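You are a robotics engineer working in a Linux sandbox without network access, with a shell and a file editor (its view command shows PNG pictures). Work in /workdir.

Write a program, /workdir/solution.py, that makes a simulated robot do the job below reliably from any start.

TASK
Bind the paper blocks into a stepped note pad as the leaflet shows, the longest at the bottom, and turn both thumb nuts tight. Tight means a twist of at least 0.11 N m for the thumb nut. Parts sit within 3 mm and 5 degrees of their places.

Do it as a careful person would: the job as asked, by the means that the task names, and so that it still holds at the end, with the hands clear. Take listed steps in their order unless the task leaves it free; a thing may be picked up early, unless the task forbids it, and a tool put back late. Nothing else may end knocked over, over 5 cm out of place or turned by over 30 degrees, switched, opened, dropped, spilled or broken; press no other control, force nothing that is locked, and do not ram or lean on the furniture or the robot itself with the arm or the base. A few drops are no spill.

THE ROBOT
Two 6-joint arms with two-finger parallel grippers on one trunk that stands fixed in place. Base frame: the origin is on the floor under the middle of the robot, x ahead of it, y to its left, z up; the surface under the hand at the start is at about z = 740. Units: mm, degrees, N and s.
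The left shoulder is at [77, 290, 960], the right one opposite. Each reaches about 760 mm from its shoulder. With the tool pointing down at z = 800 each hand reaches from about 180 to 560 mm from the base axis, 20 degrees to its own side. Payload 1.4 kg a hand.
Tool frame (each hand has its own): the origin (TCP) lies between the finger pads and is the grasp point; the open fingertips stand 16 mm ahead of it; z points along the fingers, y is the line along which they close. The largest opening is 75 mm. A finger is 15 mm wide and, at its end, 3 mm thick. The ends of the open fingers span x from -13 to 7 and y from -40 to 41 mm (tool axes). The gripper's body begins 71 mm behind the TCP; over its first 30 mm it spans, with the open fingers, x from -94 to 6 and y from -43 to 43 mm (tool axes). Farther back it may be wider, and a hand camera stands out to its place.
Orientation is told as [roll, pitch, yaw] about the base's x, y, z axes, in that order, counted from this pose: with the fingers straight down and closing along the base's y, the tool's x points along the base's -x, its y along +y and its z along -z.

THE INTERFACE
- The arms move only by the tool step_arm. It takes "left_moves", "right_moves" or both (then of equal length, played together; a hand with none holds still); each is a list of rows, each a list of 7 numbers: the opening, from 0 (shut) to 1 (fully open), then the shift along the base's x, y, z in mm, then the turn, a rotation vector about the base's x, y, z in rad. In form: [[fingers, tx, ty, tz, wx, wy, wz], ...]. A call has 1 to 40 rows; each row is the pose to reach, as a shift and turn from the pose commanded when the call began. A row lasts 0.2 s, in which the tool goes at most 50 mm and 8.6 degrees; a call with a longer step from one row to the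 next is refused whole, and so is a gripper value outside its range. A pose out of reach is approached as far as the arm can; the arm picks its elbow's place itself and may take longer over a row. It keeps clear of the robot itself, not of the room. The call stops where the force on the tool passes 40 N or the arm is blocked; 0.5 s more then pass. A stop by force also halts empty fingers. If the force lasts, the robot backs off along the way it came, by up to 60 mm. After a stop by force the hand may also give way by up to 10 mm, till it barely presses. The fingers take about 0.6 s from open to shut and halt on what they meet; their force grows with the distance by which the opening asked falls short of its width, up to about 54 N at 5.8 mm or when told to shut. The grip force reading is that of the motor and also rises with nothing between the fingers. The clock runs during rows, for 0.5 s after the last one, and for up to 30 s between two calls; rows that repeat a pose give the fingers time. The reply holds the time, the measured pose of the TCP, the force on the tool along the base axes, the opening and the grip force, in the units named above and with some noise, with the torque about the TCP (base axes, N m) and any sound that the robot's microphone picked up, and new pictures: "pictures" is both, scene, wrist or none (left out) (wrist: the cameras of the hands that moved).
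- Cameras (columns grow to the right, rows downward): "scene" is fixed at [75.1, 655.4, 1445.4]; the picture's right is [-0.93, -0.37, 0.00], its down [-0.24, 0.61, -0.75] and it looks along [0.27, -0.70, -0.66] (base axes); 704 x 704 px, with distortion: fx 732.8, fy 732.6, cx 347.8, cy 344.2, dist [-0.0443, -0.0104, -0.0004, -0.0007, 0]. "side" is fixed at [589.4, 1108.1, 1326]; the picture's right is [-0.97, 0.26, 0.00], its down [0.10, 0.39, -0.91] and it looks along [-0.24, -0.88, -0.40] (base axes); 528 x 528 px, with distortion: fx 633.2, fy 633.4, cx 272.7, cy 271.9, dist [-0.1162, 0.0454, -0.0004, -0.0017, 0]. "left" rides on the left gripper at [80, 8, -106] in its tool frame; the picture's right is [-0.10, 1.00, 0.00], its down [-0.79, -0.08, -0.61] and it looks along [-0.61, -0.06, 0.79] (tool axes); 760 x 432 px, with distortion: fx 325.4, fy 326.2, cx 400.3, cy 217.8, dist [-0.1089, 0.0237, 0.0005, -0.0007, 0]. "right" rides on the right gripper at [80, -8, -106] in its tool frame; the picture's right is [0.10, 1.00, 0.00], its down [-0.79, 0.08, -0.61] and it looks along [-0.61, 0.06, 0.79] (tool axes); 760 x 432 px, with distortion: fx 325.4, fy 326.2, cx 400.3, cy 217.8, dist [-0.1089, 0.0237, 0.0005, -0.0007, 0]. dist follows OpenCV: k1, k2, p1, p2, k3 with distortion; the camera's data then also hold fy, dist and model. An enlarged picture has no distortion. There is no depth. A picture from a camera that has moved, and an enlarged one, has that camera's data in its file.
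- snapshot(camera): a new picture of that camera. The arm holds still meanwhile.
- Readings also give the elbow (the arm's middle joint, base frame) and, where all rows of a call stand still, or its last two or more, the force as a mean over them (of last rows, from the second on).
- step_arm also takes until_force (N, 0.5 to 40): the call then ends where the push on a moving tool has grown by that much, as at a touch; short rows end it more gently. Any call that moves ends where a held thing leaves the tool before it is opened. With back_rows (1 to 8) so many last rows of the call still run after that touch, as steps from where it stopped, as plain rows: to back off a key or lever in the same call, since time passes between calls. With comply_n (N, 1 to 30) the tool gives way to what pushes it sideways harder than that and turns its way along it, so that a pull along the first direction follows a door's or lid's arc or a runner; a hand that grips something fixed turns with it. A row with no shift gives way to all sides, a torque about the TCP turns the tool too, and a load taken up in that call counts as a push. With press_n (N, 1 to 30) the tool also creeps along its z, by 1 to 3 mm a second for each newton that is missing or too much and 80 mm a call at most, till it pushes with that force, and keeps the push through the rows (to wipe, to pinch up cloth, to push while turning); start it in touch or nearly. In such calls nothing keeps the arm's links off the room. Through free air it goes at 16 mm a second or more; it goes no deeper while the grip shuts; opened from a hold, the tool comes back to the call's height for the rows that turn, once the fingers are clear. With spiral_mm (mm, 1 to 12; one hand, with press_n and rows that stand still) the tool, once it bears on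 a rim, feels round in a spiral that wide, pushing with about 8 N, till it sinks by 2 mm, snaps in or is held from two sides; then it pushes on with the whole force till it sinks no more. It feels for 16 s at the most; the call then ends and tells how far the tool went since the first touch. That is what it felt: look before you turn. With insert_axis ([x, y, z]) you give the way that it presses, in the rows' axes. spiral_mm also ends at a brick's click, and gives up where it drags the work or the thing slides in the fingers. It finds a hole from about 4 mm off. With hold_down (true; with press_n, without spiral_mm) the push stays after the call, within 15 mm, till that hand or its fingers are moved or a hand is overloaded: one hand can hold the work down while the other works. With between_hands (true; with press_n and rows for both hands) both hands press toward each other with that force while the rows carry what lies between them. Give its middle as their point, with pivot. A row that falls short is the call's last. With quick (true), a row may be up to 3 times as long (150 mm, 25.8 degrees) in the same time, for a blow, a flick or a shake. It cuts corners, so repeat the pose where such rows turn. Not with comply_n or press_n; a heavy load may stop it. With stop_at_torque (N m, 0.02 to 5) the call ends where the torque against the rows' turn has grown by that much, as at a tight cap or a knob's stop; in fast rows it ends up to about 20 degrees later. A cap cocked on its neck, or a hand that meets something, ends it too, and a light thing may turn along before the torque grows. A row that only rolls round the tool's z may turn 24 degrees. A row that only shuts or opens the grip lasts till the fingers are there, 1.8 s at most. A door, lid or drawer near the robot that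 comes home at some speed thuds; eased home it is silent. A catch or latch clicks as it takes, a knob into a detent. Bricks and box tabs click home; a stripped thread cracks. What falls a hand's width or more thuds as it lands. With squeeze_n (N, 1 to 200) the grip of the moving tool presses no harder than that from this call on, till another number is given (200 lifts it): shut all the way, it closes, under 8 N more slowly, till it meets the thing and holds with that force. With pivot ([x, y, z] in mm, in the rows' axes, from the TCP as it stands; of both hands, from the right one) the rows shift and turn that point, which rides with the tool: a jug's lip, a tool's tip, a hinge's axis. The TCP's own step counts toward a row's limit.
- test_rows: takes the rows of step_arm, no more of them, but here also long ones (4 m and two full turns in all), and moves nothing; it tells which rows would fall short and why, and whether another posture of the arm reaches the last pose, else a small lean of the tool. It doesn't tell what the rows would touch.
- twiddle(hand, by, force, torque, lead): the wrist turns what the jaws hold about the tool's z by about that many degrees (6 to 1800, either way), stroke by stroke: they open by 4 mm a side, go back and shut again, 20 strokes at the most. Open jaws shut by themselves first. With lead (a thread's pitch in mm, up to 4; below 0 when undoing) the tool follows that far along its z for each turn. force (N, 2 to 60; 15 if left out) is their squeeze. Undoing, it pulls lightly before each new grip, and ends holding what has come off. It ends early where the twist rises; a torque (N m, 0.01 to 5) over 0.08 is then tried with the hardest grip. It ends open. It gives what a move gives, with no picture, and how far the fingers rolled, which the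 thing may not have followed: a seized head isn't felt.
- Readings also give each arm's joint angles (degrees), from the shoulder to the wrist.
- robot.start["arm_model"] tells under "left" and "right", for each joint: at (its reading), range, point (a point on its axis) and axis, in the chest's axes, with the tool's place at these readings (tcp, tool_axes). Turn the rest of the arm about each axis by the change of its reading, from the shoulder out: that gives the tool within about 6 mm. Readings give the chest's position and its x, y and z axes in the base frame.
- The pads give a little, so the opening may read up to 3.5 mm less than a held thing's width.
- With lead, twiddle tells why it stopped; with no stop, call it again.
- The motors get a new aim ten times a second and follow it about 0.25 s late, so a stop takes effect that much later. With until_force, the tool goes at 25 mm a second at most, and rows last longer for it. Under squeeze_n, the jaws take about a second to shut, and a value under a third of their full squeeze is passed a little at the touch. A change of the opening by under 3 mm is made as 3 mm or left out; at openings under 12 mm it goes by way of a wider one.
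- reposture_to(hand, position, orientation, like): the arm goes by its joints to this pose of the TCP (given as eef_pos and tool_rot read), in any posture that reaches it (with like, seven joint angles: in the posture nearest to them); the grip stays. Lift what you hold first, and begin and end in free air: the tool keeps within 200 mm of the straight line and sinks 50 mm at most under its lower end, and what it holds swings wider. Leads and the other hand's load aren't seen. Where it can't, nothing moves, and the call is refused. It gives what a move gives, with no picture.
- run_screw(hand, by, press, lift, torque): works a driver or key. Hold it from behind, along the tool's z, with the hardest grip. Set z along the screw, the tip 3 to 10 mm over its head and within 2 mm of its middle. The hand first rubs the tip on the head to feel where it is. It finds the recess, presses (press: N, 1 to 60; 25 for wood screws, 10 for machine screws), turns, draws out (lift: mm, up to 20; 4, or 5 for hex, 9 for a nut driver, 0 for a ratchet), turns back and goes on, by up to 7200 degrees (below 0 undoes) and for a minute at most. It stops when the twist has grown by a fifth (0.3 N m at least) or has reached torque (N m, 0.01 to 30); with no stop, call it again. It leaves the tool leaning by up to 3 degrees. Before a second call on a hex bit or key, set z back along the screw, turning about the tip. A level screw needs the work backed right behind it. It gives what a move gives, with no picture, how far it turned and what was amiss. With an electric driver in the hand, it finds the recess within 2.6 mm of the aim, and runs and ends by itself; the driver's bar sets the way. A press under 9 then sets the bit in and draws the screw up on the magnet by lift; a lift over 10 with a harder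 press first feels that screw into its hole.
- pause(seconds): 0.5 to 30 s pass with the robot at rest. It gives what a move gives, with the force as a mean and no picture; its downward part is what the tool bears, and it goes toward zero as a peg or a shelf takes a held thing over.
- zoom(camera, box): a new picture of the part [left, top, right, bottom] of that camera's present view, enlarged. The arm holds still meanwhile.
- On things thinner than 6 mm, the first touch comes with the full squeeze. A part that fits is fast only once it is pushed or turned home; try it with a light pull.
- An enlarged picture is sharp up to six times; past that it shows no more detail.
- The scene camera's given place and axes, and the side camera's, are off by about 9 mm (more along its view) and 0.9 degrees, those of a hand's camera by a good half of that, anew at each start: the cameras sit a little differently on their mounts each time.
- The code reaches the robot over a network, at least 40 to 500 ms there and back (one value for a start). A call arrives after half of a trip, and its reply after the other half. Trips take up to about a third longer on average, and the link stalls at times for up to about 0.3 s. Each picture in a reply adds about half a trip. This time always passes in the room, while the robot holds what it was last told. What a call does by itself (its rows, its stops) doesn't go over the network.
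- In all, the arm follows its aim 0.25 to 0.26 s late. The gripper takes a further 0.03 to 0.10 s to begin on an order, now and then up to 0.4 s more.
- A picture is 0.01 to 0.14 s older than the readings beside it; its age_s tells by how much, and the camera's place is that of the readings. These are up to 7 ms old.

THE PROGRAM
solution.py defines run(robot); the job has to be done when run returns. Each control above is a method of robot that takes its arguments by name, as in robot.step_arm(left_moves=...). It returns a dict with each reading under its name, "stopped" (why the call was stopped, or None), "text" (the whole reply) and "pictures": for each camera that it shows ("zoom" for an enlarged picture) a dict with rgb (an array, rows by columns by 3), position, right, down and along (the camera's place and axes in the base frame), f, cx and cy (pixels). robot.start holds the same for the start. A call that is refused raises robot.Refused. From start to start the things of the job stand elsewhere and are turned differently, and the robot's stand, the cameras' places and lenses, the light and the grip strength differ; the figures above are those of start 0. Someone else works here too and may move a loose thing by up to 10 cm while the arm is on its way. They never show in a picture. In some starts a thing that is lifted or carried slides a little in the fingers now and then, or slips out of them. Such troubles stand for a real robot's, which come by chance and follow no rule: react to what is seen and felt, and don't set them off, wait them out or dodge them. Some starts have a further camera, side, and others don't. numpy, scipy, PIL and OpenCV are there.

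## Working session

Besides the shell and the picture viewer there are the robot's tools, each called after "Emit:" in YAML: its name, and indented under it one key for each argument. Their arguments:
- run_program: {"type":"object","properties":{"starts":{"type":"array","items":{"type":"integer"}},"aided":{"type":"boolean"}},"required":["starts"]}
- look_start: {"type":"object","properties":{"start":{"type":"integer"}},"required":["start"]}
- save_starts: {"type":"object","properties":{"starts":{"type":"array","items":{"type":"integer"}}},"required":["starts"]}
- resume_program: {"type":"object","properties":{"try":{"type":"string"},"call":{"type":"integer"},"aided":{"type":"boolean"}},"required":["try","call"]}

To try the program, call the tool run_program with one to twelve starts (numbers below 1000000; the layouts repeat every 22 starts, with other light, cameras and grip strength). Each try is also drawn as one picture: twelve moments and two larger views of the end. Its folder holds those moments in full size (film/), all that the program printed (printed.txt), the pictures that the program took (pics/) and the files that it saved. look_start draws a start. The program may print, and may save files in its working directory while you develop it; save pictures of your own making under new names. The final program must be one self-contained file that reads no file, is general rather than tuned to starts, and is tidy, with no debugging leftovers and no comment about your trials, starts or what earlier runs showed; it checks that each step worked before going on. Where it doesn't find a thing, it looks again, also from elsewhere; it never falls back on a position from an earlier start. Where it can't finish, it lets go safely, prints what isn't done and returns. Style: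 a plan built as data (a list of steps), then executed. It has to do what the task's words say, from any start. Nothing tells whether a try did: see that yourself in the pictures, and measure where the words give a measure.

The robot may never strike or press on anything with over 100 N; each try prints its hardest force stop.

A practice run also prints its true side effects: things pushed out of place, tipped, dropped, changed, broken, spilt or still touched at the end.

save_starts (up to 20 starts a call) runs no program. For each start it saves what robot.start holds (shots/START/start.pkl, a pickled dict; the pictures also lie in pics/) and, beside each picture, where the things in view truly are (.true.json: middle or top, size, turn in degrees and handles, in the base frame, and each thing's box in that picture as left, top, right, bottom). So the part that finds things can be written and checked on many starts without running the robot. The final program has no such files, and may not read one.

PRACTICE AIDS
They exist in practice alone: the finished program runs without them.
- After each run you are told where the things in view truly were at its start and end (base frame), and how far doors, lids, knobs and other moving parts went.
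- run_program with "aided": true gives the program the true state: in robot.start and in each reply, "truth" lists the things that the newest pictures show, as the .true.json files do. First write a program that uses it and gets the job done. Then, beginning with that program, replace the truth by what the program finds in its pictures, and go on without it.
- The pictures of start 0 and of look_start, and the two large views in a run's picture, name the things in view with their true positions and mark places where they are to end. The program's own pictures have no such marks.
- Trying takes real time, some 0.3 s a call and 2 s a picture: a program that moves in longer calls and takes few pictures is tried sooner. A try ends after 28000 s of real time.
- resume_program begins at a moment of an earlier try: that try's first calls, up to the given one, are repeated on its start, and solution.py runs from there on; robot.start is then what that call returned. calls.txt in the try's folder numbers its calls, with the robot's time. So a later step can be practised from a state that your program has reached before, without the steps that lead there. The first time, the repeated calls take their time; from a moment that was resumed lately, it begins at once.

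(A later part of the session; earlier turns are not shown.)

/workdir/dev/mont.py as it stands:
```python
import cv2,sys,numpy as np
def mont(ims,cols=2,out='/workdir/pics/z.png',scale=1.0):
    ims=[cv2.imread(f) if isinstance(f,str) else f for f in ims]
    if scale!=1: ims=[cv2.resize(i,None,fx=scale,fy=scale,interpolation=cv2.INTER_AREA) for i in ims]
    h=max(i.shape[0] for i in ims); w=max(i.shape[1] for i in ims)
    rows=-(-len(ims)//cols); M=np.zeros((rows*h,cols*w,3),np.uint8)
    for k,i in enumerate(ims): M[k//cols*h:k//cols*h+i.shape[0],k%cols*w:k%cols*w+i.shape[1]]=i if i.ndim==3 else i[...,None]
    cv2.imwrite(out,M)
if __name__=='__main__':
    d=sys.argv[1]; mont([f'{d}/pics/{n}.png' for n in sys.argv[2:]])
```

```bash
cd /workdir; cat src/i_job.py; cat dev/build.py dev/dv.py dev/summ.py
```

```text
# ---------------------------------------------------------------- the job

ASIDE = (-120, 0)           # where things are put that are in the way
PITCH_PER_DEGREE = 0.8 / 360
RUN_SQUEEZE, FIRM_SQUEEZE = 15, 55      # the firm grip slips round a nut at about 0.2 N m
RESISTING, TIGHT, JAMMED = 0.2, 0.15, 0.45      # torques, as read, at which a stroke ends


class Job(Cell):
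    level = BOARD[5]        # the top of the stack
    last_seen = None        # where the part in work was last known to be

    def attempt(self, name, action, *arguments):
        """Returns whether the action went through, and tells why if it did not."""
        try:
            action(*arguments)
        except Exception as trouble:
            print(f"could not {name}: {trouble}")
            return False
        return True

    def take(self, part, hand, grip, width):
        """Pick a part up with this hold on it. Returns whether it did; if not, where it lies is noted anew."""
        planned = part.pose
        part.tried += ((hand, 180 - lean_of(grip)),)
        self.travel(hand, shifted(planned @ grip, Z * 40), grip=open_for(width))
        view = self.look(hand)
        if not (view and self.identify(part, hand, view, planned, known=True)):
            self.search([part], planned[:3, 3])
            return False
        goal = part.pose @ grip
        if not can_close(hand, goal, width, FIXTURES + self.things(part), 0.7):
            return False
        hand.move(hand.nose_up(shifted(goal, Z * 16), TIP, 1.8))
        hand.glide(TIP, apply(goal, TIP) + Z * 6, step=1.2)
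        for _ in range(3):
            hand.glide(TIP, apply(part.pose @ grip, TIP), step=1.2)
            view = self.look(hand) or hand.view_of(hand.snapshot())
            pose, share = fit_part(part, [view], part.pose, spread_of((1.5, 1.5, 0.3), (0.3, 0.3, 1.5)))
            miss = apply(inv(pose) @ view.pose @ inv(hand.mount), TIP) - apply(grip, TIP)
            LOG("  down", part, [view], pose, share, miss, colour_share(part, view, pose))
            if share < 0.45 or colour_share(part, view, pose) < TINTED:
                self.search([part], planned[:3, 3])
                return False
            part.pose = pose
            if (abs(miss) < (3, 2.5, 1.2)).all():
                break
        else:
            return False
        hold = inv(closed_on(part, inv(part.pose) @ hand.pose))
        hand.fingers(0, squeeze_n=part.squeeze)
        hand.part, hand.hold, hand.width = part, hold, width
        self.last_seen, part.pose = part.pose[:3, 3], None
        LOG("grip", part, None, None, hand.name, hand.opening, 180 - lean_of(grip), apply(grip, TIP))
        if not hand.holds():
            hand.let_go()
            self.search([part], planned[:3, 3])
            return False
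        hand.move(shifted(hand.pose, Z * 30))
        return True

    def fetch(self, part, targets, hands):
        """Get a part into a hand that can bring it to the targets. Returns the hand and the turn to give the targets."""
        for _ in range(7):
            if part.pose is None:
                self.search([part], self.last_seen)
            near = [other for other in self.parts if other is not part and not other.mounted and other.pose is not None
                    and norm((other.pose - part.pose)[:2, 3]) < 150]
            over = [other for other in near if lies_on(other, part) and other.pose[2, 3] > part.pose[2, 3] - 8]
            way = None if over else choose_grip(hands, part, part.pose, targets, FIXTURES + self.things(part))
            if way is None:
                if not self.clear_way(part, targets, hands, over, near):
                    self.search(near + [part], part.pose[:3, 3])
                    raise Trouble(f"there is no way to take the {part.name}")
            elif self.take(part, *way[:3]):
                return way[0], way[3]
        raise Trouble(f"the {part.name} cannot be picked up")

    def clear_way(self, part, targets, hands, over, near):
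        """Move what hinders the taking of a part, or else that part to where it is easier to take."""
        def can_take(pose, *but):
            return choose_grip(hands, part, pose, targets, FIXTURES + self.things(part, *but))

        if over:
            return any(self.set_aside(other) for other in sorted(over, key=lambda other: -other.pose[2, 3]))
        near = sorted(near, key=lambda other: other.box[1]) if can_take(part.pose, *near) else []
        return any(can_take(part.pose, other) and self.set_aside(other) for other in near) or self.set_aside(part, can_take)

    def places_for(self, hand, part, grip, width, near):
        """Free places, the nearest first, where a hand with this hold on a part can lay it down."""
        things = FIXTURES + self.things(part)
        return (place for place in free_places(part, self.things(), near)
                if can_close(hand, shifted(place @ grip, Z * 6), width, things) and elbow_bend(hand, [place @ grip]) > 35)

    def set_aside(self, part, suits=None):
        """Move a part to a free place that suits, or from where it can be taken again. Returns whether there is a way to."""
        def can_lift(pose, hands=self.hands):
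            return choose_grip(hands, part, pose, [], FIXTURES + self.things(part))

        hands = sorted(self.hands, key=lambda hand: abs(hand.heading_to(part.pose[:3, 3])))
        for hand, grip, width, _ in filter(None, (can_lift(part.pose, [hand]) for hand in hands)):
            for place in filter(suits or can_lift, islice(self.places_for(hand, part, closed_on(part, grip), width, ASIDE), 0, 160, 8)):
                LOG("aside", part, None, None, hand.name, place[:3, 3], yaw_of(place))
                if self.take(part, hand, grip, width):
                    self.put_down(hand, place)
                return True
        return False

    def put_down(self, hand, place):
        """Lay what the hand holds down at this place."""
        part = hand.part
        self.travel(hand, shifted(place, Z * 20) @ inv(hand.hold))
        self.inspect(hand)
        goal = place @ inv(hand.hold)
        tips = apply(goal, np.vstack([finger(TIP_POINTS[:6], opening, way) for opening in (hand.width, 70) for way in (1, -1)]))
        lift = max((floor_under(tips, FIXTURES) - tips[:, 2]).max() + 1, 0.3)
        hand.move(shifted(goal, Z * (lift + 6)))
        hand.glide(TIP, apply(goal, TIP) + Z * lift, step=1.2, dive=0.3, free=False)
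        hand.let_go()
        part.pose = place

    def inspect(self, hand):
        """See where the hand is and how its part sits in it. Returns whether the part was made out."""
        part, shot, pose = hand.part, hand.snapshot(), hand.pose @ hand.hold
        close = hand.enlarge(hand.view_of(shot), apply(pose, corners((-30, 12, -30, 30, 0, 4)) + part.holes), 25)
        views, share = hand.locate([shot, close], self.things() + [(pose, part.box)])
        tool_pose, fits = views[0].pose @ inv(hand.mount), []
        for slack in (5, 14):
            fits.append(fit_held(part, views, tool_pose, hand.hold, slack))
            if fits[-1][1] > 0.7:
                break
        pose, seen = max(fits, key=lambda fit: fit[1])
        LOG("inspect", part, views, pose, share, seen, "slip", offset(inv(tool_pose @ hand.hold) @ pose, np.eye(4)),
            "at", np.r_[apply(pose, part.holes), rotvec(pose[:3, :3])])
        if seen > 0.55:
            hand.hold = inv(hand.pose) @ pose
        return seen > 0.55

    def lower_onto_posts(self, hand, seat, depth):
        """Lower the held part, in line with its seat, till the posts' tips are this deep in its holes."""
        part = hand.part
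        spot = apply(seat, part.holes) * (1, 1, 0)

        def goal(height):
            return shifted(seat, Z * (height - seat[2, 3])) @ inv(hand.hold)

        def glide(height, **options):
            hand.glide(apply(hand.hold, part.holes), spot + Z * (POST_TOP + height), **options)

        for height in (14, 28, 42):
            self.travel(hand, goal(POST_TOP + height))
            if self.inspect(hand):
                break
        else:
            raise Trouble(f"the {part.name} is not made out between the fingers")
        for _ in range(6):
            if not has_room(hand, goal(POST_TOP), [hand.width], []):
                break
            hand.move(hand.nose_up(goal(POST_TOP + 13), apply(hand.hold, part.holes), 1.8))
            glide(7, step=1.2)
            self.inspect(hand)
            glide(2.5)
            for beyond in (3, 5):
                glide(-depth - beyond, free=False)
                seen, off = self.inspect(hand), apply(hand.pose @ hand.hold, part.holes) - spot
                if not seen or off[2] > POST_TOP - 0.7 or norm(off[:2]) > 3:
                    break
                if off[2] < POST_TOP - depth:
                    return
        raise Trouble(f"the {part.name} does not go onto the posts")

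    def seated(self, part, seat, hand):
        """Look whether a plate lies on the stack with the posts through its holes."""
        view = self.look(hand) or hand.view_of(hand.snapshot())
        views = [view, hand.close_up(view, apply(seat, corners((-30, 12, -30, 30, 0, 4)) + part.holes), 25)]
        pose, _ = fit_part(part, views, seat, spread_of((1.5, 1.5, 0.2), (0.2, 0.2, 1.5)), (4, 3, 2, 1.5, 1))
        pose, share = fit_part(part, views, pose, spread_of(1.5, 1.5))
        off, colour = offset(pose, seat), colour_share(part, view, pose)
        LOG("seated", part, views, pose, share, colour, off)
        return share > 0.58 and colour > TINTED and (abs(off) < (3.5, 3.5, 2.5, *rad((4, 4, 4)))).all()

    def view_pad(self):
        """Bring a hand to where it sees the posts."""
        for hand, pose in self.viewpoints(np.array([POST_X - 15, 0, self.level]), 190, self.hands)[:1]:
            self.travel(hand, pose, grip=75)
            return hand
        raise Trouble("no hand can look at the posts")

    def thread(self, part):
        """Put a plate over the posts and down on the stack."""
        seat = flat(np.array([POST_X, 0, self.level]) - part.holes)
        if part.pose is not None or not self.seated(part, seat, self.view_pad()):
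            hand, turn = self.fetch(part, [seat, shifted(seat, Z * (POST_TOP + 12 - self.level))], self.hands)
            self.lower_onto_posts(hand, seat @ turn, 2.2)
            lift = max(1.5 - apply(inv(hand.hold), TIP)[2], 0.5)
            if self.level + lift < apply(hand.pose @ hand.hold, part.holes)[2] - 1.5:
                hand.move(shifted(seat @ turn, Z * lift) @ inv(hand.hold), step=3, free=False)
            hand.let_go()
            if not (self.seated(part, seat, hand) or self.seated(part, seat, self.view_pad())):
                raise Trouble(f"the {part.name} does not lie flat on the stack")
        part.pose, part.mounted = seat, True
        self.level += part.thickness

    def stroke_plan(self, post):
        """The hand, its hold on a nut on this post, and the headings between which it can swing."""
        plans = []
        for hand in self.hands:
            middle = hand.heading_to(post)
            for tilt in range(24, 49, 3):
                grip = gripping(NUT_CORNER, tilt)
                for half in (55, 47, 40, 30, 20):
                    poses = [flat(post, middle + part * half) @ grip for part in (-1, 0, 1)]
                    if elbow_bend(hand, poses) > 45 and all(has_room(hand, pose, [28], SURFACES) for pose in poses):
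                        plans.append((tilt + max(tilt - 39, 0) - half, hand, grip, (middle + half, middle - half)))
                        break
        if not plans:
            raise Trouble("no hand can turn the nut")
        return min(plans, key=lambda plan: plan[0])[1:]

    def nut_on_post(self, nut, post, hand):
        """Look for the nut on its post. Returns its height over the bar, or None."""
        view = self.look(hand) or hand.view_of(hand.snapshot())
        fits = [fit_part(nut, [view], flat(post + Z * height), spread_of((0.7, 0.7, 2), 0.3)) for height in (0, 2, 4, 6)]
        pose, share = max(fits, key=lambda fit: fit[1])
        off = pose[:3, 3] - post
        LOG("nut", nut, [view], pose, share, colour_share(nut, view, pose), faintest(nut, view, pose), off)
        if share + faintest(nut, view, pose) < 0.85 or norm(off[:2]) > 3:
            return None
        nut.pose = pose
        return off[2]

    def start_nut(self, nut, post):
        """Set a nut on a post and give it its first turn."""
        hand, _, ends = self.stroke_plan(post)
        first, last = np.mean(ends) + 12, np.mean(ends) - 25
        hand, turn = self.fetch(nut, [flat(post, first), flat(post, last), flat(post + Z * 20, first)], [hand])
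        hand.hold = hand.hold @ inv(turn)
        self.lower_onto_posts(hand, flat(post, first), 0.7)
        nut.mounted = True
        hand.swing(inv(hand.hold), post * (1, 1, 0) + Z * (POST_TOP - 3), last, free=False)
        hand.let_go(30)

    def strokes(self, nut, post):
        """Bring a hand round the nut on a post. Returns functions that tell the nut's height and give it one stroke."""
        hand, grip, (first, last) = self.stroke_plan(post)
        middle = flat(post, (first + last) / 2) @ grip

        def height():
            found = self.nut_on_post(nut, post, hand)
            if found is None:
                nut.pose, nut.mounted, self.last_seen = None, False, post
                raise Trouble("the thumb nut is not on its post")
            return found

        def stroke(squeeze, torque, most=180):
            """Returns the angle turned, and whether the twist grew by this torque."""
            centre, spare = np.r_[post[:2], nut.pose[2, 3]], max(first - last - most, 0) / 2
            hand.swing(grip, centre, first - spare)
            hand.fingers(0, squeeze_n=squeeze)
            gripped = abs(hand.opening - 2 * NUT_RADIUS) < 3
            stopped = gripped and hand.swing(grip, centre, last + spare, free=False, stop_at_torque=torque) or ""
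            turned = first - spare - yaw_of(hand.pose @ inv(grip))
            LOG("stroke", None, None, None, squeeze, torque, hand.opening, turned, hand.reply[hand.name + "_torque"][2],
                apply(hand.pose @ inv(grip), np.zeros(3)) - centre, bool(stopped), hand)
            hand.fingers(open_for(2 * NUT_RADIUS))
            if not gripped or stopped and "torque" not in stopped and "left the tool" not in stopped:
                raise Trouble(stopped or "the fingers miss the thumb nut")
            nut.pose[2, 3] = max(centre[2] - PITCH_PER_DEGREE * turned, post[2])
            return turned, "torque" in stopped

        self.travel(hand, shifted(middle, Z * 35), grip=open_for(2 * NUT_RADIUS))
        above = height()
        hand.move(shifted(middle, Z * (above + 17)))
        hand.move(shifted(middle, Z * height()))
        return height, stroke

    def screw_down(self, nut, side):
        """Start a nut on its post and run it down, with a light grip, till it meets the bar."""
        post = np.array([POST_X, side * POST_Y, self.level])
        if not nut.mounted and (nut.pose is not None or self.nut_on_post(nut, post, self.view_pad()) is None):
            self.start_nut(nut, post)
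        nut.mounted = True
        height, stroke = self.strokes(nut, post)
        heights = [height()]
        while heights[-1] > 1 and (len(heights) < 4 or heights[-1] < heights[-4] - 1):
            turned = 0
            while turned < min(1, heights[-1] - 0.3) / PITCH_PER_DEGREE:
                turned += max(stroke(RUN_SQUEEZE, JAMMED)[0], 30)
            heights.append(height())
        if heights[-1] > 2:
            raise Trouble("the thumb nut does not run down its post")

    def tighten(self, nut, side):
        """Turn a nut with a firm grip till it resists, and on till the fingers slip round it."""
        if not nut.mounted:
            self.screw_down(nut, side)
        height, stroke = self.strokes(nut, np.array([POST_X, side * POST_Y, self.level]))
        slips = 0
        for _ in range(12):
            if slips < 2 and stroke(FIRM_SQUEEZE, RESISTING)[1]:
                stroke(FIRM_SQUEEZE, JAMMED, 50)
                slips += 1
        if not stroke(FIRM_SQUEEZE, TIGHT)[1] or height() > 2:
            raise Trouble("the thumb nut is not tight on the bar")

    def recover(self):
        """After a mishap: lay down whatever is held, unless it is on the thread, and open the fingers."""
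        for hand in self.hands:
            part = hand.part
            if part and not part.mounted:
                for place in islice(self.places_for(hand, part, inv(hand.hold), hand.width, hand.pose[:2, 3] - (60, 0)), 0, 30, 10):
                    if not (hand.part and hand.holds()) or self.attempt(f"lay the {part.name} down", self.put_down, hand, place):
                        break
            if hand.part or hand.grip == 0:
                self.last_seen = hand.pose[:3, 3]
                hand.let_go()

    def finish(self):
        for hand in self.hands:
            self.park(hand)


def make_plan(job):
    """The steps of the job: what each is called, what does it, and with what."""
    plan = [("find the jig", job.find_jig, ()), ("find the parts", job.find_parts, ())]
    plan += [(f"put the {plate.name} on the posts", job.thread, (plate,)) for plate in job.plates]
    nuts = list(zip(("left", "right"), job.nuts, (1, -1)))
    plan += [(f"screw the {name} thumb nut down", job.screw_down, (nut, side)) for name, nut, side in nuts]
    plan += [(f"tighten the {name} thumb nut", job.tighten, (nut, side)) for name, nut, side in nuts[::-1]]
    return plan + [("take the hands clear", job.finish, ())]


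def execute(job, plan):
    """Do the steps in order, each with a few tries."""
    for index, (name, action, arguments) in enumerate(plan):
        STEP_HOOK(job, index, name)
        for _ in range(4):
            if job.attempt(name, action, *arguments):
                break
            job.attempt("free the hands", job.recover)
        else:
            job.attempt("take the hands clear", job.finish)
            print("not done:", "; ".join(step[0] for step in plan[index:]))
            return
    print("done")


def run(robot):
    job = Job(robot)
    execute(job, make_plan(job))
import glob,sys
src=''.join(open(f).read() for f in sorted(glob.glob('/workdir/src/[a-z]_*.py')))
open('/workdir/dev/sol.py','w').write(src)
if len(sys.argv)>1: open('/workdir/solution.py','w').write(src)
import sys,os,time,pickle,json,glob
sys.path.insert(0,'/workdir/dev')
from sol import *
from mont import mont
np.set_printoptions(precision=2,suppress=True,linewidth=170)
def show(e): return np.r_[e[:3],np.degrees(e[3:])]
def truth(st):
    th={}
    for f in glob.glob(f'/workdir/shots/{st%22}/pics/*.true.json'):
        for t in json.load(open(f))['things']: th[(t['name'],tuple(t['centre']))]=t
    return list(th.values())
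def truejob(st):
    b=([t for t in truth(st) if t['name']=='back board']+[dict(centre=(543,10) if st%22==10 else (493,-90),yaw=-90)])[0]
    return flat((*b['centre'][:2],740),b['yaw']+90)
def draw(view,edges,pose=np.eye(4),sc=1,im=None,col=(0,255,0),mask=False):
    if im is None:
        im=(255*(view.rgb[...,::-1]/255.)**.75).astype(np.uint8)
        if mask: im[view.free==0,2]=90
        im=cv2.resize(im,None,fx=sc,fy=sc,interpolation=cv2.INTER_CUBIC)
    p=view.project(apply(pose,edges[:,:3])); ok=view.shows(p)
    for q in p[ok]:
        x,y=np.round((q+.5)*sc-.5).astype(int); im[y:y+1+(sc>1),x:x+1+(sc>1)]=col
    return im
NAMES=[('purple paper block',134,3),('blue paper block',126,3),('teal paper block',118,3),('green paper block',110,3),('yellow paper block',102,3),('orange paper block',94,3),('red paper block',86,3),('pink paper block',78,3),('front cover',70,2),('binding bar',22,5)]
def trueparts(st):
    J=inv(truejob(st)); out=[]
    for n,l,t,*r in PLATES:
        p=Plate(n,l,t,*r); T=([x for x in truth(st) if x['name']==n]+[None])[0]
        if T is None: continue
        p.pose=J@flat((*T['centre'][:2],754 if l>30 else max(740.85,T['centre'][2]-2.5)),T['yaw']+90); out.append(p)
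    return out
def calib(robot,st):
    job=truejob(st); L,R=Hand(robot,'left',job),Hand(robot,'right',job)
    for h,s in ((R,-1),(L,1)):
        h.go(tool((-100,s*120,170),0,10)); sh=h.snapshot()
        f=h.find_fingers(sh); v,share=h.locate([sh],rough=True)
        h.go(tool((-60,s*60,110),-s*20,25)); v,share2=h.locate([h.snapshot()]); print(h.name,'fingers %.2f jig %.2f %.2f'%(f,share,share2))
        h.go(tool((-100,s*120,170),0,10),tool((-200,s*270,200)))
    return L,R
def keep(name,*objs):
    rb=[o.robot for o in objs if hasattr(o,'robot')]
    for o in objs:
        if hasattr(o,'robot'): o.robot=None; o.reply=None
    pickle.dump(objs,open(name,'wb'))
    for o in objs:
        if hasattr(o,'robot'): o.robot=rb[0]
class Rec:
    """records replies (without pixels) for offline replay"""
    def __init__(s,robot):
        s.n=0; s.robot=robot; s.start=robot.start; s.Refused=robot.Refused; s.f=open('rec.pkl','wb'); pickle.dump(robot.start,s.f)
    def __getattr__(s,name):
        def call(**k):
            s.n+=1
            try: r=getattr(s.robot,name)(**k)
            except s.Refused as e:
                pickle.dump((name,k,str(e)),s.f); s.f.flush(); raise
            q=dict(r); q['pictures']={c:{**p,'rgb':int(p['rgb'][::7,::7].sum())} for c,p in r.get('pictures',{}).items()}
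            pickle.dump((name,k,q),s.f); s.f.flush(); return r
        return call
class End(BaseException): pass
class Replay:
    class Refused(Exception): pass
    def __init__(s,d):
        s.d=d=sorted(glob.glob(f'/workdir/runs/{d}*'),key=len)[0]; f=open(d+'/rec.pkl','rb'); s.start=pickle.load(f); s.log=[]; s.i=0; s.n=0
        try:
            while 1: s.log.append(pickle.load(f))
        except EOFError: pass
        s.files=[x for x in sorted(glob.glob(d+'/pics/*.png'),key=lambda x:int(os.path.basename(x).split('_')[0])) if not os.path.basename(x).startswith('000_')]
        s.map={}; k=0
        for i,(n,a,r) in enumerate(s.log):
            if isinstance(r,dict):
                for c in r['pictures']:
                    while k<len(s.files) and not s.files[k].endswith('_'+c+'.png'): k+=1
                    if k<len(s.files): s.map[i,c]=s.files[k]; k+=1
    def get(s,i):
        n,a,r=s.log[i]; r=dict(r); r['pictures']={c:{**p,'rgb':cv2.imread(s.map[i,c])[...,::-1].copy()} for c,p in r['pictures'].items()}
        for c,p in r['pictures'].items(): assert int(p['rgb'][::7,::7].sum())==s.log[i][2]['pictures'][c]['rgb']
        return r
    def __getattr__(s,name):
        def call(**k):
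            if s.i>=len(s.log) or s.log[s.i][0]!=name: raise End(f'{s.i}: {name}')
            s.i+=1
            if isinstance(s.log[s.i-1][2],str): raise s.Refused(s.log[s.i-1][2])
            return s.get(s.i-1)
        return call
import sol
NPIC=[0]
def LOG(tag,part=None,views=None,pose=None,*a):
    f=lambda x:(np.array2string(show(x) if x.shape==(6,) else x,precision=1,suppress_small=True) if isinstance(x,np.ndarray) else '%.2f'%x if isinstance(x,(float,np.floating)) else str(x))
    n=''
    if views is not None and SAVE[0]:
        NPIC[0]+=1; n='#%d'%NPIC[0]; os.makedirs('dbg',exist_ok=True)
        ims=[draw(v,part.edges(apply(inv(pose),v.pose[:3,3])),pose) if pose is not None else v.rgb[...,::-1] for v in views]
        mont(ims,cols=len(ims),out='dbg/%03d.jpg'%NPIC[0])
    line=' '.join([tag,n,part.name[:6] if part else '']+[f(x) for x in a])
    if QUIET[0]: open('log.txt','a').write(line+'\n')
    else: print(line)
SAVE=[True]; QUIET=[True]
sol.LOG=LOG
def startno(): return int(os.getcwd().split('start')[-1].split('_')[0])
def dump(job,name):
    rb=job.robot; job.robot=None; rs=[h.reply for h in job.hands]
    for h in job.hands: h.robot=None; h.reply=None
    pickle.dump(job,open(name,'wb')); job.robot=rb
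    for h,r in zip(job.hands,rs): h.robot=rb; h.reply=r
def load(name,robot):
    job=pickle.load(open(name,'rb')); job.robot=robot
    for h in job.hands: h.robot=robot
    for p,row in zip(job.plates,PLATES): p.__init__(*row)
    return job
def shot_of(f):
    d=json.load(open(f[:-4]+'.json')); d['rgb']=cv2.imread(f)[...,::-1].copy(); return d
def saveview(v,name):
    pickle.dump(dict(rgb=v.rgb,pose=v.pose,f=v.focal[0],fy=v.focal[1],cx=v.centre[0],cy=v.centre[1],dist=v.dist,free=v.free),open(name,'wb'))
def loadview(name):
    d=pickle.load(open(name,'rb')); v=View(d,d['pose']); v.free=d['free']; return v

class Stop(BaseException): pass
HOOK=dict(stop=None)
def STEP_HOOK(job,index,name):
    index+=HOOK.get('first',0)
    LOG('== %d %s  call %d t %.0f'%(index,name,getattr(job.robot,'n',0),time.time()-T0)); dump(job,'job%02d.pkl'%index)
    if HOOK['stop']==index: raise Stop()
sol.STEP_HOOK=STEP_HOOK; T0=time.time()
def print_(*a):
    e=sys.exc_info()[1]
    if e is not None and not isinstance(e,Trouble):
        import traceback; print(traceback.format_exc())
    print(*a); LOG('!!',None,None,None,*a); HOOK['n']=HOOK.get('n',0)+1
    if HOOK['n']>=HOOK.get('most',99): raise Stop()
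sol.print=print_

def pack(v): return dict(png=cv2.imencode('.jpg',v.rgb,[1,97])[1],pose=v.pose.copy(),f=v.focal[0],fy=v.focal[1],cx=v.centre[0],cy=v.centre[1],dist=v.dist,free=np.packbits(v.free),cast=v.cast)
def unpack(d):
    v=View(dict(d,rgb=cv2.imdecode(d['png'],1)),d['pose'],d['cast']); v.free=np.unpackbits(d['free'])[:v.free.size].reshape(v.free.shape); return v
_LOG=LOG
def LOG(tag,part=None,views=None,pose=None,*a):
    if tag=='stroke':
        hand=a[-1]; a=a[:-1]
        if a[0]>20 and 'truth' in hand.robot.start:
            tr=hand.robot.snapshot(camera=hand.name).get('truth'); tr=tr.get('things',[]) if isinstance(tr,dict) else tr
            a+=([(t['centre'][1:],t['yaw']) for t in tr or [] if t['name']=='thumb nut'],)
    _LOG(tag,part,views,pose,*a)
    if views is not None and KEEP[0]:
        with open(KEEP[0],'ab') as f: pickle.dump((NPIC[0],tag.strip(),part and part.name,[pack(v) for v in views],pose,a),f)
KEEP=['views.pkl']; sol.LOG=LOG
def records(run):
    out=[]
    for d in sorted(glob.glob(f'/workdir/runs/{run}*')):
        if not os.path.exists(d+'/views.pkl'): continue
        f=open(d+'/views.pkl','rb')
        try:
            while 1: out.append((os.path.basename(d),)+pickle.load(f))
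        except EOFError: pass
    return out
def part_named(n): return Nut() if n=='thumb nut' else Plate(*[r for r in PLATES if r[0]==n][0])

def resume(robot,run,index,stop=None,most=99):
    d=glob.glob(f'/workdir/runs/{run}*')[0]; rb=Rec(robot); job=load(d+'/job%02d.pkl'%index,rb)
    HOOK.update(first=index,stop=stop,most=most)
    try: execute(job,make_plan(job)[index:])
    except Stop: pass
if 'runs' not in os.getcwd() or 1:
    try:
        if not os.getcwd().startswith('/workdir/dev'): open('sol_used.py','w').write(open('/workdir/dev/sol.py').read())
    except OSError: pass
import sys,glob,re,collections
for d in sorted(sum([glob.glob('/workdir/runs/%s*'%a) for a in sys.argv[1:]],[]),key=lambda d:int(d.split('start')[-1].split('_')[0])):
    try: L=open(d+'/log.txt').read().split('\n')
    except OSError: continue
    steps=[]; 
    for l in L:
        if l.startswith('=='): steps.append([l.split()[1],collections.Counter()])
        elif l.split() and steps: steps[-1][1][l.split()[0]]+=1
    out=[]
    for n,c in steps:
        n=int(n); x=[]
        if n==1: x.append('id%d'%c['identify'])
        if n>1:
            for k,nom in (('identify',1),('down',2),('inspect',3),('seated',1),('aside',0),('look',0),('!!',0),('nut',10),('stroke',26 if n<14 else 12)):
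                if c[k]>nom and not (k=='!!' and n==16): x.append('%s%d'%(k[:3],c[k]))
        if x: out.append('%d:%s'%(n,','.join(x)))
    st=int(d.split('start')[-1].split('_')[0]); print(d.split('/')[-1],'L%d'%(st%22),' '.join(out))
```

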